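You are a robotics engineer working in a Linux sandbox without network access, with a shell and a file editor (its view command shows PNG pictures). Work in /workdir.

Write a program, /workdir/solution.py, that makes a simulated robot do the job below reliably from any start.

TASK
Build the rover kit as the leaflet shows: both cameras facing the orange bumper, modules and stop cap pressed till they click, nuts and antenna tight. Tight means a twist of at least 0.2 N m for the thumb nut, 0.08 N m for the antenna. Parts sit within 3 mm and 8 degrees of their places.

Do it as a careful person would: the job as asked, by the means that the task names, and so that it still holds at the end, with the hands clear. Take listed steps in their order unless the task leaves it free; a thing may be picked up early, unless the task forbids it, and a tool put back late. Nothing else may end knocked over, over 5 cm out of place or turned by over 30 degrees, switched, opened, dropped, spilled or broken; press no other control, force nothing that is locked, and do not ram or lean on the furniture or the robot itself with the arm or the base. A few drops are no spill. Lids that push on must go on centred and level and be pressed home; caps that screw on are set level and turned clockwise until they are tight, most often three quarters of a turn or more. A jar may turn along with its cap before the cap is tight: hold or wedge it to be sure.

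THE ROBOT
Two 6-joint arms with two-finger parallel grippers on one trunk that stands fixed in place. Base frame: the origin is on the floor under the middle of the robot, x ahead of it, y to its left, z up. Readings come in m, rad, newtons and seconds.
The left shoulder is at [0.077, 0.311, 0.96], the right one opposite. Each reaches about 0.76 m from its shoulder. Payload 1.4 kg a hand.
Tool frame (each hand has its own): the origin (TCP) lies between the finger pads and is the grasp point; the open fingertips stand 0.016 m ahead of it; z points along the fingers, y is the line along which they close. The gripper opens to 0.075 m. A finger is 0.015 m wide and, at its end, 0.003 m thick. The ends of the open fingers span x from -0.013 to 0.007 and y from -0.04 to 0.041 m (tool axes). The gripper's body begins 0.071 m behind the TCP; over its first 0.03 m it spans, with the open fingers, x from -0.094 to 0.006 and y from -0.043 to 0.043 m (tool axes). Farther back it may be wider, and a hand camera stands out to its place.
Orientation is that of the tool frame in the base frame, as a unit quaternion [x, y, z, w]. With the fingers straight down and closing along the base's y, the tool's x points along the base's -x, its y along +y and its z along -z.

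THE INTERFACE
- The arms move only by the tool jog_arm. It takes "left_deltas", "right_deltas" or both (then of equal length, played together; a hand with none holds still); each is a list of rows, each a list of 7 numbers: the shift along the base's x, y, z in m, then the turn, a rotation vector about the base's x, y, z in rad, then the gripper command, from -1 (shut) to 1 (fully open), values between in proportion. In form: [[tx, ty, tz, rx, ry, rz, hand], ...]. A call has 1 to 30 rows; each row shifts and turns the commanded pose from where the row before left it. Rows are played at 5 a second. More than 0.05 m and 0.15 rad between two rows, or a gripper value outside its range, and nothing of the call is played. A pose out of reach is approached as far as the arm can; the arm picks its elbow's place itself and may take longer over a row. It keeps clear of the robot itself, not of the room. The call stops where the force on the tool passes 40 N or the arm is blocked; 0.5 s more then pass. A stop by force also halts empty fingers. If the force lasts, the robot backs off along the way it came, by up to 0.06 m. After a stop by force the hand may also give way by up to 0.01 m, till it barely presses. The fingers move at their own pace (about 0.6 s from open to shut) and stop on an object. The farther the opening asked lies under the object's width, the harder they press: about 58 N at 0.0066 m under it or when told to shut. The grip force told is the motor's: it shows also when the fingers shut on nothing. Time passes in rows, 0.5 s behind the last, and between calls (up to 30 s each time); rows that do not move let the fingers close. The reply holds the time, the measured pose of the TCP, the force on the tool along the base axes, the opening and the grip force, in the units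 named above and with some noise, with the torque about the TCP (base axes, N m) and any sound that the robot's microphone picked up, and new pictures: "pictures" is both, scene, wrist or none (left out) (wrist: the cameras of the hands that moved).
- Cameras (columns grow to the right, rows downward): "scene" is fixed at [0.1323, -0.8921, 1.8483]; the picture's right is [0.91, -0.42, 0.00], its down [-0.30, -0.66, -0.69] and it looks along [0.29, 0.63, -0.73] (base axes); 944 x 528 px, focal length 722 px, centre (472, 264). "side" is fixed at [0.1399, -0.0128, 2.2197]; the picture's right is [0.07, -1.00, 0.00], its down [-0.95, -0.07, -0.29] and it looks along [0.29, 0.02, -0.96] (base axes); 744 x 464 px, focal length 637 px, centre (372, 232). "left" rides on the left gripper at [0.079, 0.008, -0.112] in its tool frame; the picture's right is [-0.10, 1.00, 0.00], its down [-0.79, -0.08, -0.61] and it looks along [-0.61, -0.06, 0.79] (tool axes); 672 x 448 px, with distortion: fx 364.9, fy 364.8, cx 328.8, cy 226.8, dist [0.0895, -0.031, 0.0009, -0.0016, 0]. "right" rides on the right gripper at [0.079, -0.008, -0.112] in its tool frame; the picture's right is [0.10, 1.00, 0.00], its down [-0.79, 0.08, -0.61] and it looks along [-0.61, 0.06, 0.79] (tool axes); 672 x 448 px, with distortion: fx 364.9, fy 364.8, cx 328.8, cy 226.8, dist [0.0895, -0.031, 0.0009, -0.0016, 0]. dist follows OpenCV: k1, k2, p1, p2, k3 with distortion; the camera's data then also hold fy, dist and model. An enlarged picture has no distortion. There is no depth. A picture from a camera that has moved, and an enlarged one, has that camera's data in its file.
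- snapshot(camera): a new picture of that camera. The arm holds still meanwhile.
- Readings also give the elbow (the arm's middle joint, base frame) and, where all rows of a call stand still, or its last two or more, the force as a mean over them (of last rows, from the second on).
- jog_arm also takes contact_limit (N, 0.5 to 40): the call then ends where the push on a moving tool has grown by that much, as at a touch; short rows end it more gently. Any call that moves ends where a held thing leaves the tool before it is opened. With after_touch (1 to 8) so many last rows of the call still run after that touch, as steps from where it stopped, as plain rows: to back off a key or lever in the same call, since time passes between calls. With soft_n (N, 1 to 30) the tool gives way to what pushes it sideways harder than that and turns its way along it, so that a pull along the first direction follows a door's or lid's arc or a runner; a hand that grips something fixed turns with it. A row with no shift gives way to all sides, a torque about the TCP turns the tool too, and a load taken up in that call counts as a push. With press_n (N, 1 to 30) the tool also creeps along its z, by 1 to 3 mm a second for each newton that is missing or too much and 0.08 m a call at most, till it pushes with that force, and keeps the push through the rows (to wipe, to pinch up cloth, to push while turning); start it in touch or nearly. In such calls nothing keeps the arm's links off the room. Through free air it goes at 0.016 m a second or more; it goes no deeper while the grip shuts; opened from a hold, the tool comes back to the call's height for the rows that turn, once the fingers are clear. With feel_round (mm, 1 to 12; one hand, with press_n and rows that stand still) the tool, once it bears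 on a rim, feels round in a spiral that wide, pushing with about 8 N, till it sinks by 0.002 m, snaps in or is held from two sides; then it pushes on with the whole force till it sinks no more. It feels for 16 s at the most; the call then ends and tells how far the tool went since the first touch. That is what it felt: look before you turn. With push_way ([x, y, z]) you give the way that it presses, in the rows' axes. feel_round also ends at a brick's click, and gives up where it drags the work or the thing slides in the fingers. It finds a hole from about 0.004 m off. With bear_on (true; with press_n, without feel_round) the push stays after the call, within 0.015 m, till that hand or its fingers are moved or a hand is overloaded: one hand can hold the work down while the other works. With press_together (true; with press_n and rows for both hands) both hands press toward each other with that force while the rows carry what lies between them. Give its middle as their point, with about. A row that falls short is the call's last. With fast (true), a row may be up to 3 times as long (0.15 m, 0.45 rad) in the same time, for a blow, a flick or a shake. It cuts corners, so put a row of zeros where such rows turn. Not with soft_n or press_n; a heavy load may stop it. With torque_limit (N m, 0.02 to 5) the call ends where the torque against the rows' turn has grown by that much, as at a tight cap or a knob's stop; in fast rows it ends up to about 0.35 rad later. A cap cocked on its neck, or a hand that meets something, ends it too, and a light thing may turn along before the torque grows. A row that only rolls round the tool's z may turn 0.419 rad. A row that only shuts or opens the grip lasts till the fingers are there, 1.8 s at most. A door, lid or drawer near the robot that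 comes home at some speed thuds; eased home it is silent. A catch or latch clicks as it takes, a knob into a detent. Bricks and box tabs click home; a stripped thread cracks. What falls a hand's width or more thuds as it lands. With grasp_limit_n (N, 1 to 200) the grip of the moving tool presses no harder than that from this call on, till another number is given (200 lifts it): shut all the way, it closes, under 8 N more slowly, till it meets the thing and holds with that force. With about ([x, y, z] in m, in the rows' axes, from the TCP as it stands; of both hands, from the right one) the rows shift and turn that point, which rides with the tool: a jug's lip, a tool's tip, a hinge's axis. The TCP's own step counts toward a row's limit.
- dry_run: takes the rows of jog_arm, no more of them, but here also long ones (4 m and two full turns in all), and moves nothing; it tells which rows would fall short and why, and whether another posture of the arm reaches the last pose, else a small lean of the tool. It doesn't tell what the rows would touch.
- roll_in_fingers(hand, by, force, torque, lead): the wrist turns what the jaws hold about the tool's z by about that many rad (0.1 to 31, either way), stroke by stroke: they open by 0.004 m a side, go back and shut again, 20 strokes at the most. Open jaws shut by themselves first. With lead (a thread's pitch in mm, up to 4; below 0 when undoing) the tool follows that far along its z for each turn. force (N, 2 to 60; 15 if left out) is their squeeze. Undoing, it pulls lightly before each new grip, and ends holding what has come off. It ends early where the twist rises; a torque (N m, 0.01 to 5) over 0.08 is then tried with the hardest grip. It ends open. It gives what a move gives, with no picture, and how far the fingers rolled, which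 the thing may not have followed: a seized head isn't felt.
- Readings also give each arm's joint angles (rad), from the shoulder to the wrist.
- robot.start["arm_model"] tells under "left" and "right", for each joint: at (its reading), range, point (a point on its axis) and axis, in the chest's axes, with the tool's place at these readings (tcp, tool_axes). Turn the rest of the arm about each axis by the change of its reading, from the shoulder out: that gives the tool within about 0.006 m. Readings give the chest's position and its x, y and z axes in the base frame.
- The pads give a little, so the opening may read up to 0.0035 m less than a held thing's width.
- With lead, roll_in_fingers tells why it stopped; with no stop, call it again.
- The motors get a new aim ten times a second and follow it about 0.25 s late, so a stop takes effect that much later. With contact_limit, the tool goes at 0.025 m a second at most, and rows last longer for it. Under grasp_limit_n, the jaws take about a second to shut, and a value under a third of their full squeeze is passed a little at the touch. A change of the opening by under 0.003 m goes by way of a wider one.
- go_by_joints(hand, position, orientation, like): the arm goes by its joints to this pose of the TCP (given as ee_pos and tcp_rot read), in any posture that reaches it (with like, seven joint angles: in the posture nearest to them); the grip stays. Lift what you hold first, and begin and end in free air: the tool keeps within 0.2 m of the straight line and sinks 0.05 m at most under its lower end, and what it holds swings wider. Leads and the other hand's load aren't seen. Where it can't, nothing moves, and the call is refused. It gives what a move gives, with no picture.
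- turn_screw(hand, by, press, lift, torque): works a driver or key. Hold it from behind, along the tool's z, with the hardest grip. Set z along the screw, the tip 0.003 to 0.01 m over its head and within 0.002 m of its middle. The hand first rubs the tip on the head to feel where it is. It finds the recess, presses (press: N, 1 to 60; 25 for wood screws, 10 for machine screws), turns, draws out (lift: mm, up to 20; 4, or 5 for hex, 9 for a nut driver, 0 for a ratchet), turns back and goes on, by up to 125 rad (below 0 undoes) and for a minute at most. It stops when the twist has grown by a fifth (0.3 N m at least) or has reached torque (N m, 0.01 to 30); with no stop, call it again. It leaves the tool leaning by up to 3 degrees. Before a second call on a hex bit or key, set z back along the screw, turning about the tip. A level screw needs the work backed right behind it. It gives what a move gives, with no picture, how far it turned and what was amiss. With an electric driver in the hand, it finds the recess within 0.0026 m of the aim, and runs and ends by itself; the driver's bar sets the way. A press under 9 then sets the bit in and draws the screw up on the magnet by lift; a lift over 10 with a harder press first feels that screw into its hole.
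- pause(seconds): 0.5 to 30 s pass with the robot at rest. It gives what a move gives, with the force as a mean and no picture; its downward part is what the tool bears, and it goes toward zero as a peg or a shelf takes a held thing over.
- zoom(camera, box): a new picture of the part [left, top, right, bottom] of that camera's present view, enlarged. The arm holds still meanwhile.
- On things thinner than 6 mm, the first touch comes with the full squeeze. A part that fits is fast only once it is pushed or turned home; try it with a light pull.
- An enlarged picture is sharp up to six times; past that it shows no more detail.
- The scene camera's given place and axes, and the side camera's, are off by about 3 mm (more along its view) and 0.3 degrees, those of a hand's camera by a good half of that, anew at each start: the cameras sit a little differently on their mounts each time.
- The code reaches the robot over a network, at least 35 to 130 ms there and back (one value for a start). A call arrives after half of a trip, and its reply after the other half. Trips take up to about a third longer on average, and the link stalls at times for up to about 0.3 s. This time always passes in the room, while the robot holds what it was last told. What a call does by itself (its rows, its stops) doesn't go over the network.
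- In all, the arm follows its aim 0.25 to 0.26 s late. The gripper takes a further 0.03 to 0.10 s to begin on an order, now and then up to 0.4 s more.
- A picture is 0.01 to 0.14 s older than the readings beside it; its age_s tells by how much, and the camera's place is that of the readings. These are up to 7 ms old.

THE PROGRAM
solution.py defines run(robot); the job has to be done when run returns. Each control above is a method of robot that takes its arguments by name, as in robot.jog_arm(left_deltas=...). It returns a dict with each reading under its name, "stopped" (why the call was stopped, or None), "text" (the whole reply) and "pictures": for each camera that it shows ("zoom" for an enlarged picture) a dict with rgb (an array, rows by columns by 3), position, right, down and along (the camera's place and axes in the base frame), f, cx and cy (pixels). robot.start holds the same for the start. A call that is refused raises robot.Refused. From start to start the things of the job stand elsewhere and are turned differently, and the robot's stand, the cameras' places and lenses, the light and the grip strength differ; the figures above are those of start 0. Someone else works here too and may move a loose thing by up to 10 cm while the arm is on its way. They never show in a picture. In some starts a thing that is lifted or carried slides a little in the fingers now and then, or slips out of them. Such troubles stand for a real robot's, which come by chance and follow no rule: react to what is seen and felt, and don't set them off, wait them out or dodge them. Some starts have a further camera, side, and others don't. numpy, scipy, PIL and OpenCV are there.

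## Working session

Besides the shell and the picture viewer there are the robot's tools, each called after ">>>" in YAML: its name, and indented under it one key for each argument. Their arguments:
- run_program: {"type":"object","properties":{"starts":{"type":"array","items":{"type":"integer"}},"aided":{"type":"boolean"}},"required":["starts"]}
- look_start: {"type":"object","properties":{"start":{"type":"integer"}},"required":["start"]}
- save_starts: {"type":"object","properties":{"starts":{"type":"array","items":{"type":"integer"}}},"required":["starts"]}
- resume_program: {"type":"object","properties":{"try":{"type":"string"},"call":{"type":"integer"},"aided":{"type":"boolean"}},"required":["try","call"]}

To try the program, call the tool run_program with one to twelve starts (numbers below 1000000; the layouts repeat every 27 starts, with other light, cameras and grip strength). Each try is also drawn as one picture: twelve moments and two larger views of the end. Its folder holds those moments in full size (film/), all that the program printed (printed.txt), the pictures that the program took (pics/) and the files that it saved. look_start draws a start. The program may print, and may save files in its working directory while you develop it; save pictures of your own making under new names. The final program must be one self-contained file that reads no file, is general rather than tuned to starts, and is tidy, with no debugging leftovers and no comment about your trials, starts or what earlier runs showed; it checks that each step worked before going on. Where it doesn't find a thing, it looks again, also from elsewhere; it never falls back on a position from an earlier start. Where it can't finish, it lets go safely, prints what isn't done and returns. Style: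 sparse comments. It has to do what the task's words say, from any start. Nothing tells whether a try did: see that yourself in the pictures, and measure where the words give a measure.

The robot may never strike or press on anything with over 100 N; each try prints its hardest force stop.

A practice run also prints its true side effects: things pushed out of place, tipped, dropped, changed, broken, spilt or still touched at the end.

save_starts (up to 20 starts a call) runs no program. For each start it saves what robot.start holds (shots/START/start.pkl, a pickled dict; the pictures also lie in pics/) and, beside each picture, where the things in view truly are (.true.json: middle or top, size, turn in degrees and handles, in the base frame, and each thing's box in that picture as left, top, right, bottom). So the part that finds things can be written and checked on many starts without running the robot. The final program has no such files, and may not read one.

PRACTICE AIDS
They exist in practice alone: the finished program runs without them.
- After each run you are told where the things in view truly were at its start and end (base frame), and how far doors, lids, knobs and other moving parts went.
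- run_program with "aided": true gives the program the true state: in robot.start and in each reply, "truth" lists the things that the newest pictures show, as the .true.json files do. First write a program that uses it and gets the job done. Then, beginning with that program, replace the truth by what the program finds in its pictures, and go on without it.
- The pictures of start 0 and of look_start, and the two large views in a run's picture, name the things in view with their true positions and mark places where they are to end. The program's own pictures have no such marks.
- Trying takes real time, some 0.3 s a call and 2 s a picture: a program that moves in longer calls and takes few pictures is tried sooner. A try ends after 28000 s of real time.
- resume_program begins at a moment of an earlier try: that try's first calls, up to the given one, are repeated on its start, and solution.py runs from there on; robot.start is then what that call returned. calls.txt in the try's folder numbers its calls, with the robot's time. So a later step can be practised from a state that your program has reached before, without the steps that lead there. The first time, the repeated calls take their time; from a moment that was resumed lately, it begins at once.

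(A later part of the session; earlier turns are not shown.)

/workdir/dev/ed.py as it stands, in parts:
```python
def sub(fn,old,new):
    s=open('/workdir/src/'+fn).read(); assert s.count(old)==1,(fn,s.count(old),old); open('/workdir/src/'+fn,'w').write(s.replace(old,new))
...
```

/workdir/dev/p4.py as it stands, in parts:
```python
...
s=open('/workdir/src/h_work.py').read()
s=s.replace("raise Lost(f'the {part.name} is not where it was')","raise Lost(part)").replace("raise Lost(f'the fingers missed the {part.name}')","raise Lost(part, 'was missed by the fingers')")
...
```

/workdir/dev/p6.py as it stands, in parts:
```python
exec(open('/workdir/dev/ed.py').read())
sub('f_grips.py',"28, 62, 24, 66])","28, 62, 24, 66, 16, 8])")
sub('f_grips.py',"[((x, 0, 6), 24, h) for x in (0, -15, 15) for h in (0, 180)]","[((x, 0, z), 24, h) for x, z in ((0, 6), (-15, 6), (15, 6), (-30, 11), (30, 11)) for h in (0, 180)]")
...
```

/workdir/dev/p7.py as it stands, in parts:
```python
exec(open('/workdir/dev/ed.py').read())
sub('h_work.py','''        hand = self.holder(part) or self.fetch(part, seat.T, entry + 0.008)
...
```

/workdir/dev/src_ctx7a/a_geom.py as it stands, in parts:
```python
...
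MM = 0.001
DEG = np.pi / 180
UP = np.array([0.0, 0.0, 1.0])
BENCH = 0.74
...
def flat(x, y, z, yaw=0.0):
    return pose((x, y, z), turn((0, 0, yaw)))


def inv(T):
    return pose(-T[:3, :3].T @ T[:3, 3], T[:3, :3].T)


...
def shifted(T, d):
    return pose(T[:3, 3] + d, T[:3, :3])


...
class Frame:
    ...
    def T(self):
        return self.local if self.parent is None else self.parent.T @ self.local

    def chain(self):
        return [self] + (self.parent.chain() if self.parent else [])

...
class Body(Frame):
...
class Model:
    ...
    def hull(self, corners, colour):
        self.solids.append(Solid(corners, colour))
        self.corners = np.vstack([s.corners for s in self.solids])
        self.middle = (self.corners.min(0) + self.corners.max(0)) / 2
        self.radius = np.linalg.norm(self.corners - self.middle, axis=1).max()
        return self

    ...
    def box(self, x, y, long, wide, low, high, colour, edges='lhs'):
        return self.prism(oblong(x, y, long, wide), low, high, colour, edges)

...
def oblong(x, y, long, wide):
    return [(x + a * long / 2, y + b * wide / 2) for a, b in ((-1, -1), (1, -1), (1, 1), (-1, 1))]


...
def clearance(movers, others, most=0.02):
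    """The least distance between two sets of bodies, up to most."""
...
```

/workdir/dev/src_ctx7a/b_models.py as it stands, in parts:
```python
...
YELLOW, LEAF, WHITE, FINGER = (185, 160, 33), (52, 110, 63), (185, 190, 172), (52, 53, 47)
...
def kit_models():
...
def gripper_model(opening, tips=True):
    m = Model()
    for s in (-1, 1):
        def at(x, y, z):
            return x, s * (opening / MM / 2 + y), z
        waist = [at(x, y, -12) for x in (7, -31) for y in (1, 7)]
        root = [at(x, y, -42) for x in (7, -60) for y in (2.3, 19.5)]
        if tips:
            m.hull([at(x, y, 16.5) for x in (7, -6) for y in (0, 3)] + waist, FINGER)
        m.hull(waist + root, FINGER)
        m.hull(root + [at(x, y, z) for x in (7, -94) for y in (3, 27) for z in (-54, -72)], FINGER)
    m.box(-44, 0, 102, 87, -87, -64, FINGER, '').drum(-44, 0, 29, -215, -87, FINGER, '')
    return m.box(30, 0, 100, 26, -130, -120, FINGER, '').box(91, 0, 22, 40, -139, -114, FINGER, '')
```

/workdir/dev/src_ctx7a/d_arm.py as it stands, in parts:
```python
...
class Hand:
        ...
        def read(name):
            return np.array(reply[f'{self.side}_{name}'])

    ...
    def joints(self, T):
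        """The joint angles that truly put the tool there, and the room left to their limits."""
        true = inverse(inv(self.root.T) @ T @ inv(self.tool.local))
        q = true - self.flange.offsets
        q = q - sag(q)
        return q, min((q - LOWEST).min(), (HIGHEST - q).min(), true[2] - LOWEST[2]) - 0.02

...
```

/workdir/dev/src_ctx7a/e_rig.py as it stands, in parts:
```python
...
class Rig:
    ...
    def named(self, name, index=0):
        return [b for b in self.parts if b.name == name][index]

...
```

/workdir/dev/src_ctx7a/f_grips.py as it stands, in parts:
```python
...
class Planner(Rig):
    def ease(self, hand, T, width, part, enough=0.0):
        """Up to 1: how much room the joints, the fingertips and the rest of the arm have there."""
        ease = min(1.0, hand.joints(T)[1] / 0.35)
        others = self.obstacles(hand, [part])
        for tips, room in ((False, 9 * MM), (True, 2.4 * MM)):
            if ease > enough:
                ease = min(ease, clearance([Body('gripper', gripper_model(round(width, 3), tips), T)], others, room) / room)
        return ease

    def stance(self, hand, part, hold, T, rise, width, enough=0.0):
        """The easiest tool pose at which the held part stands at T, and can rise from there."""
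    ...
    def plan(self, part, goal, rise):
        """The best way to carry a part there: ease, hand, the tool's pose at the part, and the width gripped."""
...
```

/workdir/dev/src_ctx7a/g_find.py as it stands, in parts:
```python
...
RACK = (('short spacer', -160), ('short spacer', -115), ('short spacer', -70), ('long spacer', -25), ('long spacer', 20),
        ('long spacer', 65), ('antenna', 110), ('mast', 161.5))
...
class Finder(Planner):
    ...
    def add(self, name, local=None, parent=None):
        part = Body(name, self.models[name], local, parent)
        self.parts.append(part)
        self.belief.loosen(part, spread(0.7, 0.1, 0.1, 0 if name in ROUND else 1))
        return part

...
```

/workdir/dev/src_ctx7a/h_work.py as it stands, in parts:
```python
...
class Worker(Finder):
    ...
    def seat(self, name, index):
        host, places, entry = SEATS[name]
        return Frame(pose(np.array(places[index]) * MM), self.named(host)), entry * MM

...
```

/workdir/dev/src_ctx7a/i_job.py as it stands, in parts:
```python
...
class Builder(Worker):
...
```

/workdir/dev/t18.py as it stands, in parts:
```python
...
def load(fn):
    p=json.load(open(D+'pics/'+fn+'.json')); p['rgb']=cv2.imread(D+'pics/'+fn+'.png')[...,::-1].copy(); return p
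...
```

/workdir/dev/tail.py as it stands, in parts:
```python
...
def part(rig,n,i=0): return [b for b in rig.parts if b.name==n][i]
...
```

```bash
cd /workdir; cat dev/mk.sh dev/tail.py dev/stop.py dev/e12.py dev/mock.py dev/mockall.sh dev/lk.py dev/ed.py; ls; ls dev
```

```text
#!/bin/bash
cd /workdir; cat src/[a-y]_*.py dev/tail.py "${@/#/dev/}" > solution.py; python3 -m py_compile solution.py; date

# ======== development helpers
import sys, traceback, pickle, time, base64, zlib
np.set_printoptions(precision=1,suppress=True,linewidth=200)
DBG=dict(calls=0,n=0,log=[],t=0,quiet=False)
def draw(view,edges,gamma=0.7):
    im=(255*(view.rgb/255.)**gamma).astype(np.uint8)
    for e in edges:
        if e.view is not view or not len(e): continue
        for uv,w in zip(e.place(),e.support()):
            cv2.circle(im,tuple(int(x) for x in uv*16),12,(0,255,255) if w>0.4 else (255,0,255),-1,cv2.LINE_AA,4)
    return im
def mm(d): return ' '.join('%.1f'%x for x in np.r_[d[:3]/MM,d[3:]/DEG])
def say(*a): print('%d/%.0f'%(DBG['calls'],DBG['t']),*a)
_fit=fit
def fit(belief,views,bodies,scene,*a,**k):
    edges=_fit(belief,views,bodies,scene,*a,**k); DBG['edges']=edges; DBG.setdefault('fits',[]).append(([draw(v,edges) for v in views],views,edges,[support(edges,b) for b in bodies],list(bodies),support(edges)[0]))
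    return edges
def save_fit(part=None,share=None):
    fits=DBG.pop('fits',[])
    if not fits: return ''
    ims,views,edges,sup,bodies,whole=fits[-1] if part is None else min(fits,key=lambda f:abs(min(f[3][f[4].index(part)][0],f[5]+0.25)-share))
    for im,v in zip(ims,views):
        if v.frame.parent is not None: im=im[::-1,::-1]
        cv2.imwrite('v%04d.jpg'%v.number,im[...,::-1],[cv2.IMWRITE_JPEG_QUALITY,85])
    return 'v%s x%d all %.2f '%([v.number for v in views],len(fits),whole)+' '.join('%s %.2f/%d'%(b.name[:5],*s) for b,s in zip(bodies,sup) if s[1]>12 and (b is part or b.name=='base' or s[0]<0.5))
class Spy:
    def __init__(s,robot): s.robot=robot; s.start=robot.start; s.Refused=robot.Refused
    def __getattr__(s,name):
        def call(**k):
            t0=time.time(); r=getattr(s.robot,name)(**k); W=DBG.setdefault('wall',{}); W[name]=W.get(name,0)+time.time()-t0; DBG['calls']+=1; DBG['t']=r.get('time',DBG['t'])
            if name!='zoom': DBG['reply']=r
            extra=[l for l in r.get('text','').split('\n') if l.startswith('heard') or (name!='zoom' and l and l.split(':')[0] not in r and not l.startswith('stops so far'))]
            if extra or r.get('stopped'): say('   >>',name,extra,r.get('stopped') or '')
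            return r
        return call
def wrap_method(cls,name,before=None,after=None):
    f=getattr(cls,name)
    def g(self,*a,**k):
        x=before(self,*a,**k) if before else None
        r=f(self,*a,**k)
        if after: after(self,r,x,*a,**k)
        return r
    setattr(cls,name,g)
def _number(self,r,x,*a): r.number=DBG['calls']
wrap_method(Rig,'picture',after=_number)
def _track(self,r,x,hands,part,*a,**k):
    s=DBG.get('seat'); say('  track',save_fit(part,r),'| moved',mm(gap(x,part.T)),*(('| off',mm(gap(s.T,part.T))) if s is not None and np.linalg.norm(gap(s.T,part.T)[:2])<0.03 else ()))
wrap_method(Finder,'track',lambda self,hands,part,*a,**k:(DBG.pop('fits',0),part.T)[1],_track)
wrap_method(Finder,'spot',after=lambda self,r,x,part,places,hand=None:say('  spot',part.name,hand and hand.side,r))
def _confirm(self,r,x,part,camera,*a):
    fits=DBG.pop('fits',[]); t=[]
    for ims,views,edges,sup,bodies,whole in fits:
        v=views[0]; sh=support(edges) if False else (sum(a*b for a,b in sup)/max(1,sum(b for a,b in sup)),sum(b for a,b in sup)); t.append((sh[0],v.number,sh[1],ims[0]))
    for n in {x[1] for x in t}: cv2.imwrite('v%04d.jpg'%n,max((x for x in t if x[1]==n),key=lambda x:x[0])[3][...,::-1],[cv2.IMWRITE_JPEG_QUALITY,85])
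    say('  confirm',part.name,camera,r,'at %.0f %.0f %.0f yaw %.0f |'%(*(part.T[:3,3]*1000),yaw_of(part.T)/DEG),' '.join('v%d:%.2f/%d'%(x[1],x[0],x[2]) for x in t))
wrap_method(Finder,'confirm',lambda *a:DBG.pop('fits',0),_confirm)
def _cal(self,r,x,hand):
    for ims,views,edges,sup,bodies,whole in DBG.pop('fits',[]):
        cv2.imwrite('v%04d.jpg'%views[0].number,ims[0][::-1,::-1,::-1]); say('  calibrate',hand.side,'v%d'%views[0].number,' '.join('%s %.2f/%d'%(b.name[:5],*s) for b,s in zip(bodies,sup) if s[1]>25))
    say('  offsets',hand.flange.offsets/DEG)
wrap_method(Finder,'calibrate',lambda *a:DBG.pop('fits',0),_cal)
def _survey(self,r,x):
    for b in self.parts: say('PART',b.name,'%.1f %.1f %.1f %.1f'%(*(b.T[:3,3]*1000),yaw_of(b.T)/DEG))
wrap_method(Finder,'survey',after=_survey)
wrap_method(Planner,'arc',after=lambda self,r,x,hand,part,T:say('ARC',hand.side,len(r),*(('%.0f..%.0f tilt %.0f'%(heading_of(r[0])/DEG,heading_of(r[-1])/DEG,tilt_of(r[0])),) if r else ())))
for _n in ('relay','drag','tap','screw','find','set_down','recover','review'): wrap_method(Worker,_n,(lambda n:lambda self,*a,**k:say('>',n.upper()))(_n))
wrap_method(Builder,'shift_base',after=lambda self,r,x,goal,low:say('base off',mm(gap(goal,self.named('base').T)),'at',mm(np.r_[goal[:3,3],0,0,0])[:-18]))
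def _follow(self,r,x,hand,path,push=None,**k):
    F=None if push is None else np.broadcast_to(push,(len(path),6))[-1]
    DBG['log'].append(dict(side=hand.side,q0=x[0],order0=x[1],q=hand.q,order=hand.order,lead=hand.lead,push=F,held=hand.held and hand.held.name,n=len(path),ok=r,offset=x[2],aimed=hand.aimed))
    if not DBG['quiet']: say('   ',hand.side[0],'move n',len(path),'err',mm(gap(path[-1],hand.T)),*(() if push is None else ('push',F[:3],'F',DBG['reply'][hand.side+'_contact_force'],'M',DBG['reply'][hand.side+'_moment'])),'w %.1f'%(hand.width*1000))
wrap_method(Rig,'follow',lambda self,hand,*a,**k:(hand.q,hand.order,hand.offset),_follow)
wrap_method(Rig,'grip',after=lambda self,r,x,hand,*a,**k:say('   ',hand.side[0],'grip w %.1f'%(hand.width*1000),DBG['reply'][hand.side+'_finger_force']))
def tilt_of(T): return np.arccos(-T[2,2])/DEG
wrap_method(Planner,'plan',lambda *a,**k:time.process_time(),lambda self,r,x,part,*a,**k:sys._getframe(2).f_code.co_name=='fetch' and say('PLAN',part.name,'%.2f'%r[0],*((r[1].side,'tilt %.0f head %.0f'%(tilt_of(r[2]),heading_of(r[2])/DEG)) if r[1] else ()),'%.1fs'%(time.process_time()-x)))
def _carry(self,hand,part,seat,*a): DBG['seat']=seat
wrap_method(Worker,'carry',_carry)
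wrap_method(Rig,'route',lambda *a:time.process_time(),lambda self,r,x,hand,goal,width,margin:(r is None or time.process_time()-x>4) and say('    route',hand.side,margin,r and len(r),'%.1fs'%(time.process_time()-x)))
def known_world(rig,W,side=1.0):
    M=kit_models()
    for n,T in W:
        b=Body(n,M[n],np.array(T)); rig.parts.append(b); rig.belief.loosen(b,spread(side,0.05,0.02,0 if n in ROUND else 0.7))
        if 'deck' in n:
            b=Body('bars',M['bars'],shifted(np.array(T),-0.016*UP)); rig.parts.append(b)
def part(rig,n,i=0): return [b for b in rig.parts if b.name==n][i]
def state(rig,h,tag=''):
    r=DBG['reply']; s=h.side
    say(tag,'tool',mm(np.r_[h.T[:3,3],0,0,0])[:-12],'F',r[s+'_contact_force'],'M',r[s+'_moment'],'w',r[s+'_grip_width'],r[s+'_finger_force'],'lead',mm(gap(forward(h.q)[0],h.order)),r['stopped'])
# checkpoints
import io, types
def _reg():
    return {k:v for k,v in globals().items() if isinstance(v,type) and v.__module__==__name__}
class _P(pickle.Pickler):
    def persistent_id(s,o):
        if isinstance(o,type) and o.__name__ in _reg() and _reg()[o.__name__] is o: return ('class',o.__name__)
        if isinstance(o,Model): return ('model',s.names.get(id(o)))
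        if isinstance(o,Spy): return ('robot',0)
class _U(pickle.Unpickler):
    def persistent_load(s,p): return {'class':lambda n:_reg()[n],'model':lambda n:s.M.get(n) or gripper_model(0.075),'robot':lambda n:s.robot}[p[0]](p[1])
def checkpoint(rig,tag):
    f=io.BytesIO(); p=_P(f,4); p.names={id(m):n for n,m in rig.models.items()}
    p.dump((rig.__dict__,DBG['calls'],tag))
    open('ck_%04d.pkl'%DBG['calls'],'wb').write(zlib.compress(f.getvalue())); say('==== checkpoint',tag)
    pickle.dump(DBG['log'],open('log.pkl','wb'))
def restore(cls,robot,text):
    u=_U(io.BytesIO(zlib.decompress(base64.b85decode(text)))); u.M=kit_models(); u.robot=robot
    d,DBG['calls'],tag=u.load(); rig=cls.__new__(cls); rig.__dict__.update(d)
    for h in rig.hands: h.tool.model=gripper_model(round(h.width,3))
    return rig,tag
T0=time.time(); GUARD=6000
def script(robot,stages,cls=None):
    cls=cls or Worker; robot=Spy(robot); names=[n for n,_ in stages]
    if 'CK' in globals(): rig,tag=restore(cls,robot,CK); stages=stages[names.index(tag):]
    else: rig=cls(robot)
    try:
        for n,f in stages:
            if DBG['calls']: checkpoint(rig,n)
            DBG['seat']=None
            if time.time()-T0>GUARD and n[0].isdigit(): say('TIME GUARD'); continue
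            try: f(rig)
            except Failed as e:
                if not n[0].isdigit() or int(n.split()[0])<15 or any(h.held for h in rig.hands): raise
                say('FAILED (going on)',e)
    except Failed as e: say('FAILED',e)
    except Exception: say('CRASH',traceback.format_exc())
    finally: pickle.dump(DBG['log'],open('log.pkl','wb')); say('wall',{k:round(v) for k,v in DBG.get('wall',{}).items()},'cpu %.0f'%time.process_time()); print(' '*1500)

STOP_AT=None
def run(robot):
    names=[n for n,_ in Builder.steps(None and 0 or type('X',(),{'survey':0})())]
    stages=[('%d %s'%(i,n),(lambda i:lambda rig:list(rig.steps())[i][1]())(i)) for i,n in enumerate(names)]
    script(robot,stages[:STOP_AT]+[('finish',lambda rig:rig.finish()),('end',lambda rig:0)],Builder)
import sys,pickle,os,time
import numpy as np
src=open(os.environ.get('SRC','/workdir/solution.py')).read()
os.makedirs('/tmp/mock',exist_ok=True); os.chdir('/tmp/mock')
exec(compile(src,'/workdir/solution.py','exec'))
STOP={}
wrap_method(Worker,'pick',lambda self,hand,part,G,width:STOP.update({hand.side:width}))
import json
N=int(sys.argv[1]); SKIP=int(sys.argv[2]) if len(sys.argv)>2 else 0
def _track(self,cameras,part,*a,**k):
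    for c in cameras: self.picture(c,part.T[:3,3],0.2)
    if part.name in THREADS and part.parent is not None and not self.holder(part) and DBG.get('screwing'): part.put(DBG['screwing'].T)
    return 0.8
Finder.track=_track
Finder.review=lambda self:0
wrap_method(Worker,'screw',lambda self,part,seat:DBG.update(screwing=seat),lambda *a:DBG.update(screwing=None))
def _sv(self):
    self.models=kit_models(); W=json.load(open('/workdir/dev/worlds.json'))[str(N)]
    if not any(n=='stop cap' for n,_ in W): W.append(('stop cap',flat(0.53,-0.21,BENCH)))
    for n,T in W:
        p=self.add(n,np.array(T))
        for small,x in RACK if n=='rack' else []: self.add(small,flat(x*MM,0,8*MM),p)
        if 'deck' in n: self.add('bars',shifted(p.T,-0.016*UP))
    self.stand_aside()
Finder.survey=_sv
STIFFNESS=STIFFNESS*1e6; FRICTION=FRICTION*0
Worker.wiggle=lambda self,hand,goal,*a:self.move(hand,shifted(goal,-0.003*UP))
wrap_method(Worker,'press',lambda self,*a:setattr(self,'clicked',os.environ.get('TAP') is None))
_ck=checkpoint
def checkpoint(rig,tag):
    say('====',tag)
    if int(tag.split()[0])>=15 if tag[0].isdigit() else 0:
        os.makedirs(f'/tmp/mock/{N}',exist_ok=True); os.chdir(f'/tmp/mock/{N}'); _ck(rig,tag); os.rename('ck_%04d.pkl'%DBG['calls'],tag.split()[0]+'.pkl'); pickle.dump((rig.robot.robot.T,rig.robot.robot.w),open(tag.split()[0]+'.rob','wb'))
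wrap_method(Worker,'lean_on',lambda self,hand,G,force:force==2 and setattr(self,'clicked',True))
DBG['quiet']=True
class Mock:
    class Refused(Exception): pass
    def __init__(s,n):
        s.start=pickle.load(open(f'/workdir/shots/{n}/start.pkl','rb')); s.t=0; s.calls=0; s.pics=0
        s.T={h:pose(s.start[h+'_ee_pos'],Rotation.from_quat(s.start[h+'_tcp_rot']).as_matrix()) for h in('left','right')}
        s.mount={h:inv(s.T[h])@camera_pose(s.start['pictures'][h]) for h in s.T}; s.w={h:0.075 for h in s.T}
    def reply(s):
        r=dict(stopped=None,time=round(s.t,1),text='',pictures={}); s.calls+=1
        for h,T in s.T.items():
            g=1 if h=='left' else -1
            q=inverse(shifted(T,-np.array([0.06,0.3*g,0.96]))); m=min((q-LOWEST).min(),(HIGHEST-q).min())
            if m<0: print('OUT OF REACH',h,q,m)
            q=q*(-g,1,1,1,g,-g)+(0,0,np.pi/2,0,np.pi/2,0)
            r.update({h+'_ee_pos':list(T[:3,3]),h+'_tcp_rot':list(Rotation.from_matrix(T[:3,:3]).as_quat()),h+'_joint angles':list(np.insert(q,2,0)),h+'_grip_width':s.w[h],h+'_contact_force':[0,0,0],h+'_moment':[0,0,0],h+'_finger_force':0})
        return r
    def jog_arm(s,**k):
        if k.get('press_n'): return dict(s.reply(),text='heard: snap')
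        if k.get('torque_limit') and 'grasp_limit_n' not in k: return dict(s.reply(),stopped='torque')
        for h in s.T:
            rows=k.get(h+'_deltas',[]); assert len(rows)<=30
            for r in rows:
                assert np.linalg.norm(r[:3])<=0.05 and np.linalg.norm(r[3:6])<=0.15
                s.T[h]=pose(s.T[h][:3,3]+r[:3],turn(r[3:6])@s.T[h][:3,:3]); s.w[h]=max((r[6]+1)/2*0.075,STOP.get(h,0.008) if r[6]<-0.99 else 0)
        s.t+=0.5+0.2*max(len(k.get(h+'_deltas',[])) for h in s.T)
        r=s.reply()
        
        return r
    def pause(s,seconds): s.t+=seconds; return s.reply()
    def zoom(s,camera,box):
        p=dict(s.start['pictures'][camera]); s.pics+=1
        H,W=p['rgb'].shape[:2]; assert 0<=box[0]<box[2]<=W and 0<=box[1]<box[3]<=H,box
        if camera in s.T:
            C=s.T[camera]@s.mount[camera]; p.update(position=C[:3,3],right=C[:3,0],down=C[:3,1],along=C[:3,2])
        k=W/(box[2]-box[0]); p.update(f=p['f']*k,cx=(p['cx']-box[0])*k,cy=(p['cy']-box[1])*k,rgb=p['rgb']*0+128); p.pop('dist',0)
        return dict(pictures={'zoom':p},stopped=None,text='')
if __name__=='__main__':
    STOP_AT=None; m=Mock(N)
    if SKIP: CK=base64.b85encode(open(f'/tmp/mock/{N}/{SKIP}.pkl','rb').read()).decode(); m.T,m.w=pickle.load(open(f'/tmp/mock/{N}/{SKIP}.rob','rb'))
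    t=time.time(); run(m); print('sim',m.t,'calls',m.calls,'pics',m.pics,'cpu',time.time()-t)
#!/bin/bash
# mockall.sh starts...
cd /workdir; cat src/[a-y]_*.py dev/tail.py dev/stop.py dev/e12.py > /tmp/mock_src.py
export OMP_NUM_THREADS=1 OPENBLAS_NUM_THREADS=1 SRC=/tmp/mock_src.py
echo "$@" | tr ' ' '\n' | xargs -P 2 -I{} sh -c 'python3 dev/mock.py {} > /tmp/mock_{}.txt 2>&1'
exec(open('/workdir/dev/t21.py').read().split("if __name__")[0])
from PIL import Image
def picfile(d,n):
    calls=[int(l.split()[0]) for l in open(d+'/calls.txt') if l.split()[-1]=='zoom']
    files=sorted(glob.glob(d+'/pics/*_zoom.png'),key=lambda f:int(os.path.basename(f).split('_')[0]))
    return files[calls.index(n)]
def loadpic(d,n):
    f=picfile(d,n); p=json.load(open(f[:-3]+'json')); p['rgb']=np.array(Image.open(f).convert('RGB')); return p
def ck(d,tag):
    s=int(d.split('start')[1].strip('/'))
    n=[int(l.split('/')[0]) for l in open(d+'/printed.txt') if '==== checkpoint '+tag in l][0]
    return loadck(d+'/ck_%04d.pkl'%n,s)[0]
def sub(fn,old,new):
    s=open('/workdir/src/'+fn).read(); assert s.count(old)==1,(fn,s.count(old),old); open('/workdir/src/'+fn,'w').write(s.replace(old,new))
def cut(fn,a,b,new):
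    s=open('/workdir/src/'+fn).read(); i=s.index(a); j=s.index(b,i+1) if b else len(s); open('/workdir/src/'+fn,'w').write(s[:i]+new+s[j:])
__pycache__
dev
pics
runs
shots
solution.py
src
start0
an3.py
an5.py
an6.py
an7.py
an8.py
base0.py
batch.py
bundle.py
ck.py
ck.sh
dv.py
e1.py
e10.py
e11.py
e12.py
e13.py
e14.py
e15.py
e2.py
e3.py
e4.py
e5.py
e6.py
e7.py
e8.py
e9.py
ed.py
kin0.py
kin1.py
lk.py
mk.sh
mock.py
mockall.sh
mont.py
p1.py
p2.py
p3.py
p4.py
p5.py
p6.py
p7.py
res.py
sc.py
src_012
src_ctx5
src_ctx7a
stop.py
t1.py
t10.py
t11.py
t12.py
t13.py
t14.py
t15.py
t16.py
t17.py
t18.py
t19.py
t2.py
t20.py
t21.py
t22.py
t23.py
t24.py
t3.py
t30.py
t31.py
t32.py
t4.py
t5.py
t6.py
t7.py
t8.py
t9.py
tail.py
w.py
w0.py
w3.py
w7.py
worlds.json
worlds.py
ws.py
```

```bash
cd /workdir; cp -r src dev/src_ctx9a; cat dev/t31.py; echo ------; cat dev/t21.py | head -60; python3 -c "
import json
W=json.load(open('dev/worlds.json')); print(list(W))
import numpy as np
for k,w in W.items():
    print(k,' '.join('%s(%.0f,%.0f,%.0f)'%(n[:4],T[0][3]*1000,T[1][3]*1000,np.degrees(np.arctan2(T[1][0],T[0][0]))) for n,T in w))
"; ls runs
```

```text
exec(open('/workdir/dev/t21.py').read().split("if __name__")[0])
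rig,st=loadck('/workdir/runs/019_start1/ck_0365.pkl',1)
base=rig.named('base'); print(base.T[:3,3],yaw_of(base.T)/DEG,rig.named('rack').T[:3,3])
nut=rig.named('nut')
def arc(hand,T,name,tilt,q3):
    point,width=GRIPS[name][0][:2]; best=[]; run=[]
    for a in np.arange(80,-81,-4):
        G=pose(T[:3,3])@inv(hold_for(point,rig.bearing(hand,T[:3,3])+a*DEG,tilt*DEG))
        run=run+[a] if hand.joints(G)[0][2]>q3*DEG and Planner.ease(rig,hand,G,opening(width*MM),nut,0.55)>0.55 else []
        best=max(best,run,key=len)
    return '%d..%d'%(best[0],best[-1]) if best else '-'
for x in (0.6,0.63):
  for yaw in (-35,-52,-70):
    base.local=flat(x,0.04,BENCH,yaw*DEG)
    for i,p in enumerate(POSTS):
        T=base.T@pose(np.array([*p,145.5])*MM)
        print(x,yaw,i,' | '.join(h.side[0]+' '+' '.join(arc(h,T,'nut',t,-50) for t in (44,50,56,62,68,74)) for h in rig.hands))
------
exec(open('/workdir/dev/dv.py').read())
exec(open('/workdir/dev/tail.py').read())
import os
np.set_printoptions(precision=1,suppress=True,linewidth=200)
def loadck(fn,s):
    class R: start=pickle.load(open(f'/workdir/shots/{s}/start.pkl','rb'))
    return restore(Builder,R(),base64.b85encode(open(fn,'rb').read()).decode())[0],R.start
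if __name__=='__main__':
  for d in sys.argv[1:]:
    s=int(d.split('start')[1].strip('/')); f=sorted(glob.glob(d+'/ck_*.pkl'))
    if not f: continue
    rig,st=loadck(f[-1],s)
    for h in rig.hands:
        h.note(st); q=h.q; E=gap(h.origin@forward(q)[0],h.root.T@forward(q+sag(q)+h.flange.offsets)[0]); J=gap(forward(q)[0],forward(q+h.flange.offsets)[0])
        print(d[5:],h.side[0],'off',h.flange.offsets/DEG,'root',gap(h.origin,h.root.T)*np.r_[[1000]*3,[1/DEG]*3],'joints@start',J[:3]*1000,'total',E[:3]*1000)
['0', '1', '2', '3', '4', '5', '6', '7', '8', '9', '10', '11', '12', '13', '14', '15', '16']
0 base(635,35,-88) plyw(694,268,-87) top (677,-204,-89) batt(482,305,-94) comp(611,434,-78) driv(517,421,-72) ster(451,-230,-113) nut(466,-328,163) nut(514,-376,-170) rack(465,57,-91) lida(683,-350,-90) stop(550,-200,-90) nut(615,-355,-90)
1 base(623,44,-94) plyw(668,268,-90) top (665,-200,-87) batt(500,320,-89) comp(654,417,-97) driv(559,427,-57) ster(442,-217,-96) nut(480,-311,-157) nut(512,-365,166) rack(468,42,-92) lida(653,-348,-90) stop(503,-223,-90) nut(560,-330,-90)
2 base(663,39,-79) plyw(690,270,-89) top (668,-188,-90) batt(529,343,-96) comp(677,437,-85) driv(450,290,-52) ster(470,-253,-85) nut(494,-381,-162) nut(443,-328,-175) rack(470,30,-83) lida(683,-340,-90) stop(523,-228,-90) nut(530,-323,-90)
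3 base(625,51,-93) plyw(653,268,-89) top (665,-175,-87) batt(457,317,-103) comp(630,423,-74) driv(489,416,-75) ster(442,-197,-85) nut(450,-287,143) nut(538,-323,-168) rack(471,72,-89) lida(743,-350,-90) stop(495,-200,-90) nut(495,-345,-90)
4 base(638,40,-91) plyw(633,265,-90) top (674,-203,-85) batt(473,290,-102) comp(706,431,-103) driv(464,419,-86) ster(442,-261,-79) nut(446,-357,-164) nut(515,-353,159) rack(469,42,-88) lida(743,-343,-90) stop(495,-253,-90) nut(585,-335,-90)
5 base(652,33,-84) plyw(666,253,-87) top (669,-191,-95) batt(525,328,-82) comp(736,420,-112) driv(521,434,-79) ster(443,-212,-101) nut(478,-358,164) nut(530,-320,173) rack(469,60,-85) lida(658,-353,-90) nut(555,-380,-90)
6 base(644,36,-87) plyw(668,268,-90) top (677,-186,-87) batt(530,332,-104) comp(690,423,-117) driv(554,431,-86) ster(447,-234,-90) nut(469,-389,-171) nut(518,-339,-178) rack(465,20,-87) lida(653,-348,-90) stop(515,-290,-90) nut(583,-350,-90)
7 base(628,50,-88) plyw(668,268,-94) top (669,-180,-100) batt(500,301,-74) comp(662,432,-111) driv(555,434,-63) ster(473,-207,-105) nut(432,-307,179) nut(665,-329,160) rack(462,48,-89) lida(740,-318,-90) stop(523,-198,-90) nut(500,-310,-90)
8 base(637,44,-96) plyw(700,274,-90) top (687,-208,-90) batt(499,324,-88) comp(626,429,-98) driv(533,416,-119) ster(472,-177,-76) nut(504,-403,175) nut(443,-260,178) rack(481,76,-89) lida(688,-333,-90) nut(525,-290,-90)
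9 base(666,35,-82) plyw(673,265,-97) top (681,-201,-93) batt(455,355,-62) comp(690,438,-85) driv(531,308,-97) ster(474,-239,-82) nut(465,-341,157) nut(530,-377,160) rack(492,68,-92) lida(663,-375,-90) stop(538,-240,-90) nut(548,-308,-90)
10 base(683,42,-97) plyw(680,272,-97) top (692,-188,-99) batt(485,292,-119) comp(661,433,-86) driv(439,377,-93) ster(465,-253,-62) nut(443,-346,147) nut(534,-305,-159) rack(475,42,-84) lida(783,-345,-90) stop(540,-238,-90) nut(550,-348,-90)
11 base(636,31,-93) plyw(664,258,-84) top (681,-194,-87) batt(446,277,-94) comp(638,431,-93) driv(531,437,-116) ster(535,-152,-87) nut(483,-346,-173) nut(560,-387,167) rack(466,20,-86) lida(673,-345,-90) stop(540,-285,-90) nut(475,-260,-90)
12 base(690,49,-88) plyw(668,268,-90) top (675,-187,-91) batt(512,309,-121) comp(617,436,-100) driv(484,415,-108) ster(438,-250,-96) nut(535,-381,169) nut(626,-385,-162) rack(457,44,-85) lida(783,-373,-90) stop(530,-265,-90) nut(563,-320,-90)
13 base(623,40,-86) plyw(711,280,-89) top (658,-197,-90) batt(494,285,-78) comp(698,433,-104) driv(494,441,-95) ster(471,-226,-95) nut(448,-368,178) nut(529,-352,157) rack(474,37,-89) lida(668,-345,-90) stop(518,-213,-90) nut(583,-333,-90)
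14 base(679,43,-88) plyw(680,276,-95) top (682,-194,-88) batt(518,333,-77) comp(621,432,-88) driv(467,436,-123) ster(452,-250,-64) nut(440,-366,160) nut(508,-348,143) rack(491,76,-86) lida(698,-368,-90) stop(523,-233,-90) nut(568,-368,-90)
15 base(623,53,-91) plyw(665,271,-84) top (663,-191,-84) batt(468,329,-74) comp(649,429,-87) driv(483,421,-67) ster(474,-200,-82) nut(583,-387,-177) nut(501,-359,-163) rack(459,72,-86) lida(768,-338,-90) stop(525,-240,-90) nut(675,-340,-90)
16 base(617,28,-89) plyw(645,260,-78) top (671,-202,-88) batt(460,290,-87) comp(629,430,-82) driv(462,415,-67) ster(433,-254,-91) nut(527,-384,158) nut(525,-333,165) rack(467,31,-92) lida(733,-373,-90) stop(543,-225,-90) nut(593,-338,-90)
001_start0
004_start0
005_start0
006_start0
006_start3
006_start7
007_start0
008_start0
009_start0
010_start0
011_start0
012_start0
012_start3
012_start7
013_start0
014_start0
014_start3
014_start7
015_start7
016_start7
017_start1
017_start10
017_start12
017_start2
018_start0
018_start2
018_start5
018_start8
019_start1
019_start10
019_start12
019_start3
019_start4
019_start5
020_start1
021_start5
023_start10
023_start11
023_start13
023_start14
023_start15
023_start16
023_start30
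023_start4
023_start6
023_start7
023_start8
023_start9
```

```bash
cd /workdir; cat dev/dv.py | head -30; cat > /tmp/e1.py <<'EOF'
exec(open('/workdir/dev/ed.py').read())
sub('b_models.py',"""    return m.box(30, 0, 100, 26, -130, -120, FINGER, '').box(91, 0, 22, 40, -139, -114, FINGER, '')
""","""    camera = [(87 + 0.79 * a + 0.61 * b, y, -122.3 + 0.61 * a - 0.79 * b) for a, b in oblong(0, 0, 23, 23) for y in (-21, 21)]
    return m.box(30, 0, 100, 26, -130, -120, FINGER, '').hull(camera, FINGER)
""")
sub('f_grips.py',"""        ease = min(1.0, hand.joints(T)[1] / 0.35)
""","""        q, room = hand.joints(T)
        ease = min(1.0, room / 0.35, (q[2] / DEG + 67) / 18)
""")
EOF
python3 /tmp/e1.py
cat > dev/t40.py <<'EOF'
# planner table: t40.py yaw1 yaw2 names layouts...
import sys,json,pickle,glob
exec(''.join(open(f).read() for f in sorted(glob.glob('/workdir/src/[a-y]_*.py'))))
WS=json.load(open('/workdir/dev/worlds.json'))
def world(N):
    class R: start=pickle.load(open(f'/workdir/shots/{N}/start.pkl','rb'))
    rig=Builder(R()); rig.models=kit_models(); W=list(WS[str(N)])
    if not any(n=='stop cap' for n,_ in W): W.append(('stop cap',flat(0.53,-0.21,BENCH)))
    for n,T in W:
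        p=rig.add(n,np.array(T))
        for small,x in RACK if n=='rack' else []: rig.add(small,flat(x*MM,0,8*MM),p)
        if 'deck' in n: rig.add('bars',shifted(p.T,-0.016*UP))
    return rig
def goal_for(rig,yaw):
    base=rig.named('base'); others=[b for b in rig.parts if base not in b.chain()]
    goals=[flat(x,y,BENCH,yaw*DEG) for x in np.arange(0.56,0.7,0.003) for y in (0.04,0.03,0.05)]
    return next((T for T in goals if clearance([Body('',base.model,T)],others,0.012)>0.011),flat(*base.T[:3,3],yaw*DEG))
ORDER=[('driver',0),('battery',0),('short spacer',2),('short spacer',1),('short spacer',0),('plywood deck',0),('stereo camera',0),None,('computer',0),('long spacer',2),('long spacer',1),('long spacer',0),('top deck',0),('nut',2),('nut',1),('nut',0),('stop cap',0),('lidar',0),('antenna',0),('mast',0)]
def table(N,y1,y2,names):
    rig=world(N); base=rig.named('base'); base.local=goal_for(rig,y1); out=['%2d x%.0f'%(N,base.T[0,3]*1000)]
    for it in ORDER:
        if it is None: base.local=goal_for(rig,y2); continue
        name,i=it; seat,entry=rig.seat(name,i); part=next(b for b in rig.parts if b.name==name and base not in b.chain())
        if any(name.startswith(n) for n in names):
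            s,e=(Frame(shifted(seat.local,0.012*UP),seat.parent),entry-0.012) if 'spacer' in name else (seat,entry)
            ease,hand,G,w=rig.plan(part,s.T,e+0.008)
            if hand:
                hold=inv(G)@part.T; H=rig.stance(hand,part,hold,s.T,e+0.008,w+3*MM,-9)[1]
                out.append('%s %.2f %s t%.0f e%.0f/%.0f'%(name[:3],ease,hand.side[0],np.arccos(-G[2,2])/DEG,hand.joints(G)[0][2]/DEG,hand.joints(shifted(H,e*UP))[0][2]/DEG))
            else: out.append('%s --- %s'%(name[:3],' '*13))
        part.parent,part.local=seat.parent,seat.local
    print(' | '.join(out),flush=True)
if __name__=='__main__':
    for N in sys.argv[4:]: table(int(N),float(sys.argv[1]),float(sys.argv[2]),sys.argv[3].split(','))
EOF
export OMP_NUM_THREADS=1; (time python3 dev/t40.py -102 -38 dri,bat,ply,ste $(seq 0 16) > /tmp/a.txt) 2>&1 & python3 dev/t40.py -118 -38 dri,bat,ply,ste $(seq 0 16) > /tmp/b.txt; wait; cat /tmp/a.txt; echo; cat /tmp/b.txt
```

```text
import glob, pickle, json, sys, time
_src=''.join(open(f).read() for f in sorted(glob.glob('/workdir/src/[a-y]_*.py')))
exec(compile(_src,'src','exec'))
np.set_printoptions(precision=4,suppress=True,linewidth=170)
def draw(view,edges=None,bodies=None,scene=None,k=1,gamma=1.0):
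    im=cv2.resize((255*(view.rgb/255.)**gamma).astype(np.uint8),None,fx=k,fy=k,interpolation=cv2.INTER_CUBIC)
    if bodies is not None: edges=[Edges(view,b,scene or bodies) for b in bodies]
    for e in edges:
        if e.view is not view or not len(e): continue
        s=e.support() if hasattr(e,'found') else np.ones(len(e))
        for uv,w in zip(e.place(),s):
            cv2.circle(im,tuple(int(x) for x in ((uv+0.5)*k-0.5)*16),14,(0,255,255) if w>0.4 else (255,0,255),-1,cv2.LINE_AA,4)
    return im
def sheet(ims,cols,fn='/tmp/m.png'):
    h=max(i.shape[0] for i in ims);w=max(i.shape[1] for i in ims)
    ims=[np.pad(i,((0,h-i.shape[0]),(0,w-i.shape[1]),(0,0))) for i in ims]
    while len(ims)%cols: ims.append(ims[0]*0)
    cv2.imwrite(fn,np.vstack([np.hstack(ims[i:i+cols]) for i in range(0,len(ims),cols)])[...,::-1])
NAMES={'rover base':'base','rover battery':'battery','rover computer':'computer','camera mast':'mast','motor driver':'driver','thumb nut':'nut'}
def truth(s):
    seen={}
    for c in ['scene','side','left','right']:
        for t in json.load(open(f'/workdir/shots/{s}/pics/000_{c}.true.json'))['things']: seen[(t['name'],tuple(t['centre']))]=t
    return [(NAMES.get(t['name'],t['name']),flat(t['centre'][0],t['centre'][1],t['foot_top_z'][0],t['yaw']*DEG)) for t in seen.values()]
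def tcp(r,h): return pose(r[h+'_ee_pos'],Rotation.from_quat(r[h+'_tcp_rot']).as_matrix())

real	0m27.290s
user	0m26.507s
sys	0m0.196s
 0 x599 | dri 1.00 l t44 e29/-31 | bat 1.00 l t44 e42/-4 | ply 0.37 l t52 e-17/-11 | ste 0.98 r t44 e29/-36
 1 x602 | dri 1.00 l t44 e14/-36 | bat 1.00 l t44 e37/-7 | ply 0.37 l t52 e-7/-14 | ste 0.98 r t44 e19/-35
 2 x605 | dri 1.00 l t44 e41/-34 | bat 1.00 l t44 e28/-6 | ply 0.37 l t52 e-16/-13 | ste 0.76 r t44 e-1/-46
 3 x608 | dri 1.00 l t44 e36/-36 | bat 1.00 l t44 e47/-7 | ply 0.37 l t52 e-1/-14 | ste 0.98 r t44 e11/-41
 4 x605 | dri 1.00 l t44 e42/-34 | bat 1.00 l t44 e44/-6 | ply 0.37 l t52 e6/-13 | ste 0.38 r t44 e5/-57
 5 x605 | dri 1.00 l t44 e26/-32 | bat 1.00 l t44 e30/-4 | ply 0.37 l t52 e-5/-11 | ste 0.98 r t44 e23/-42
 6 x599 | dri 1.00 l t44 e17/-31 | bat 1.00 l t44 e27/-4 | ply 0.37 l t52 e-7/-11 | ste 0.98 r t44 e11/-36
 7 x599 | dri 1.00 l t44 e16/-31 | bat 1.00 l t44 e36/-4 | ply 0.37 l t52 e-8/-11 | ste 0.98 r t44 e18/-36
 8 x617 | dri 1.00 l t44 e12/-42 | bat 1.00 l t44 e38/-10 | ply 0.37 l t52 e-21/-18 | ste 0.72 r t44 e-8/-48
 9 x626 | dri 1.00 l t44 e29/-48 | bat 1.00 l t44 e46/-13 | ply 0.37 l t52 e-11/-21 | ste 0.51 r t48 e-6/-52
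10 x611 | dri 1.00 l t44 e50/-38 | bat 1.00 l t44 e37/-8 | ply 0.37 l t52 e-15/-15 | ste 0.15 l t58 e-59/-61
11 x599 | dri 1.00 l t44 e12/-29 | bat 1.00 l t44 e51/-2 | ply 0.37 l t52 e-4/-9 | ste 0.16 r t36 e-23/-45
12 x593 | dri 1.00 l t44 e31/-28 | bat 1.00 l t44 e28/-2 | ply 0.37 l t52 e-7/-9 | ste 0.98 r t44 e18/-33
13 x608 | dri 1.00 l t44 e30/-33 | bat 1.00 l t44 e38/-5 | ply 0.37 l t52 e-26/-13 | ste 0.98 r t44 e9/-44
14 x629 | dri 0.96 l t48 e26/-38 | bat 1.00 l t44 e32/-14 | ply 0.37 l t52 e-14/-22 | ste ---              
15 x596 | dri 0.92 l t40 e33/-37 | bat 1.00 l t44 e45/-1 | ply 0.37 l t52 e-4/-8 | ste 1.00 r t44 e-2/-44
16 x602 | dri 1.00 l t44 e43/-33 | bat 1.00 l t44 e48/-5 | ply 0.37 l t52 e3/-12 | ste 0.97 r t44 e15/-37

 0 x599 | dri 1.00 l t44 e29/-32 | bat 1.00 l t44 e42/-4 | ply 0.37 l t52 e-17/-16 | ste 0.98 r t44 e29/-27
 1 x602 | dri 1.00 l t44 e14/-34 | bat 1.00 l t44 e37/-5 | ply 0.37 l t52 e-7/-17 | ste 0.98 r t44 e19/-29
 2 x605 | dri 1.00 l t44 e41/-33 | bat 1.00 l t44 e28/-4 | ply 0.37 l t52 e-16/-17 | ste 0.76 r t44 e-1/-41
 3 x608 | dri 1.00 l t44 e36/-34 | bat 1.00 l t44 e47/-5 | ply 0.37 l t52 e-1/-18 | ste 0.98 r t44 e11/-34
 4 x605 | dri 1.00 l t44 e42/-33 | bat 1.00 l t44 e44/-4 | ply 0.37 l t52 e6/-17 | ste 0.42 r t44 e5/-54
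 5 x605 | dri 1.00 l t44 e26/-30 | bat 1.00 l t44 e30/-2 | ply 0.37 l t52 e-5/-16 | ste 0.98 r t44 e23/-36
 6 x599 | dri 1.00 l t44 e17/-29 | bat 1.00 l t44 e27/-2 | ply 0.37 l t52 e-7/-15 | ste 0.98 r t44 e11/-30
 7 x599 | dri 1.00 l t44 e16/-30 | bat 1.00 l t44 e36/-2 | ply 0.37 l t52 e-8/-15 | ste 0.98 r t44 e18/-30
 8 x617 | dri 1.00 l t44 e12/-40 | bat 1.00 l t44 e38/-8 | ply 0.37 l t52 e-21/-22 | ste 0.86 r t44 e-6/-50
 9 x626 | dri 1.00 l t44 e29/-46 | bat 1.00 l t44 e46/-11 | ply 0.37 l t52 e-11/-26 | ste 0.56 r t44 e-6/-45
10 x611 | dri 1.00 l t44 e50/-36 | bat 1.00 l t44 e37/-6 | ply 0.37 l t52 e-15/-20 | ste ---              
11 x599 | dri 1.00 l t44 e12/-27 | bat 1.00 l t44 e51/-1 | ply 0.37 l t52 e-4/-13 | ste 0.16 r t36 e-23/-38
12 x593 | dri 1.00 l t44 e31/-27 | bat 1.00 l t44 e28/-0 | ply 0.37 l t52 e-7/-13 | ste 0.98 r t44 e18/-27
13 x608 | dri 1.00 l t44 e30/-32 | bat 1.00 l t44 e38/-3 | ply 0.37 l t52 e-26/-17 | ste 0.98 r t44 e9/-38
14 x629 | dri 0.99 l t44 e24/-48 | bat 1.00 l t44 e32/-13 | ply 0.37 l t52 e-14/-28 | ste ---              
15 x596 | dri 0.92 l t40 e33/-35 | bat 1.00 l t44 e45/0 | ply 0.37 l t52 e-4/-12 | ste 1.00 r t44 e-2/-40
16 x602 | dri 1.00 l t44 e43/-31 | bat 1.00 l t44 e48/-3 | ply 0.37 l t52 e3/-16 | ste 0.97 r t44 e15/-31
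```

```bash
cd /workdir; for d in runs/017* runs/018* runs/019* runs/02*; do echo "== $d: $(grep -E 'is not where|slipped|missed by' $d/printed.txt | sort | uniq -c | awk '{$1=$1};1' | tr '\n' ';')"; done; grep -h -B1 -A6 "> RECOVER" runs/023_start*/printed.txt | grep -E "confirm .* True" | cut -c1-110
```

```text
== runs/017_start1: 
== runs/017_start10: 
== runs/017_start12: 
== runs/017_start2: 
== runs/018_start0: 1 raise Lost(f'the {part.name} is not where it was');1 <run_path>.Lost: the antenna is not where it was;1 the antenna is not where it was;
== runs/018_start2: 1 raise Lost(f'the {part.name} is not where it was');1 <run_path>.Lost: the antenna is not where it was;1 the antenna is not where it was;
== runs/018_start5: 
== runs/018_start8: 1 raise Lost(f'the {part.name} is not where it was');1 <run_path>.Lost: the antenna is not where it was;1 the antenna is not where it was;
== runs/019_start1: 1 the battery is not where it was;1 the nut slipped out;
== runs/019_start10: 2 the stereo camera is not where it was;
== runs/019_start12: 1 the nut is not where it was;
== runs/019_start3: 1 the plywood deck is not where it was;
== runs/019_start4: 1 the battery is not where it was;
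== runs/019_start5: 4 the stereo camera is not where it was;
== runs/020_start1: 
== runs/021_start5: 
== runs/023_start10: 2 the stereo camera is not where it was;
== runs/023_start11: 
== runs/023_start13: 1 the antenna is not where it was;
== runs/023_start14: 1 the antenna is not where it was;1 the battery is not where it was;6 the nut is not where it was;
== runs/023_start15: 2 the lidar is not where it was;
== runs/023_start16: 6 the mast was missed by the fingers;
== runs/023_start30: 1 the antenna is not where it was;1 the computer is not where it was;
== runs/023_start4: 1 the battery slipped out;6 the mast was missed by the fingers;1 the nut was missed by the fingers;
== runs/023_start6: 6 the mast was missed by the fingers;
== runs/023_start7: 1 the antenna is not where it was;1 the battery is not where it was;
== runs/023_start8: 1 the stereo camera is not where it was;
== runs/023_start9: 1 the stereo camera is not where it was;
96/162   confirm battery scene True at 487 374 740 yaw -75 | v96:0.76/117
318/524   confirm computer scene True at 536 445 740 yaw -77 | v317:0.58/169 v318:0.19/149
100/156   confirm battery scene True at 479 289 740 yaw -78 | v98:0.59/170 v99:0.29/169 v100:0.30/144
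476/796   confirm nut scene True at 561 -436 740 yaw -90 | v476:0.83/58
116/161   confirm battery scene True at 480 369 740 yaw -70 | v116:0.68/130
244/373   confirm stereo camera scene True at 489 -225 740 yaw -74 | v244:0.77/178 v244:0.54/174
```

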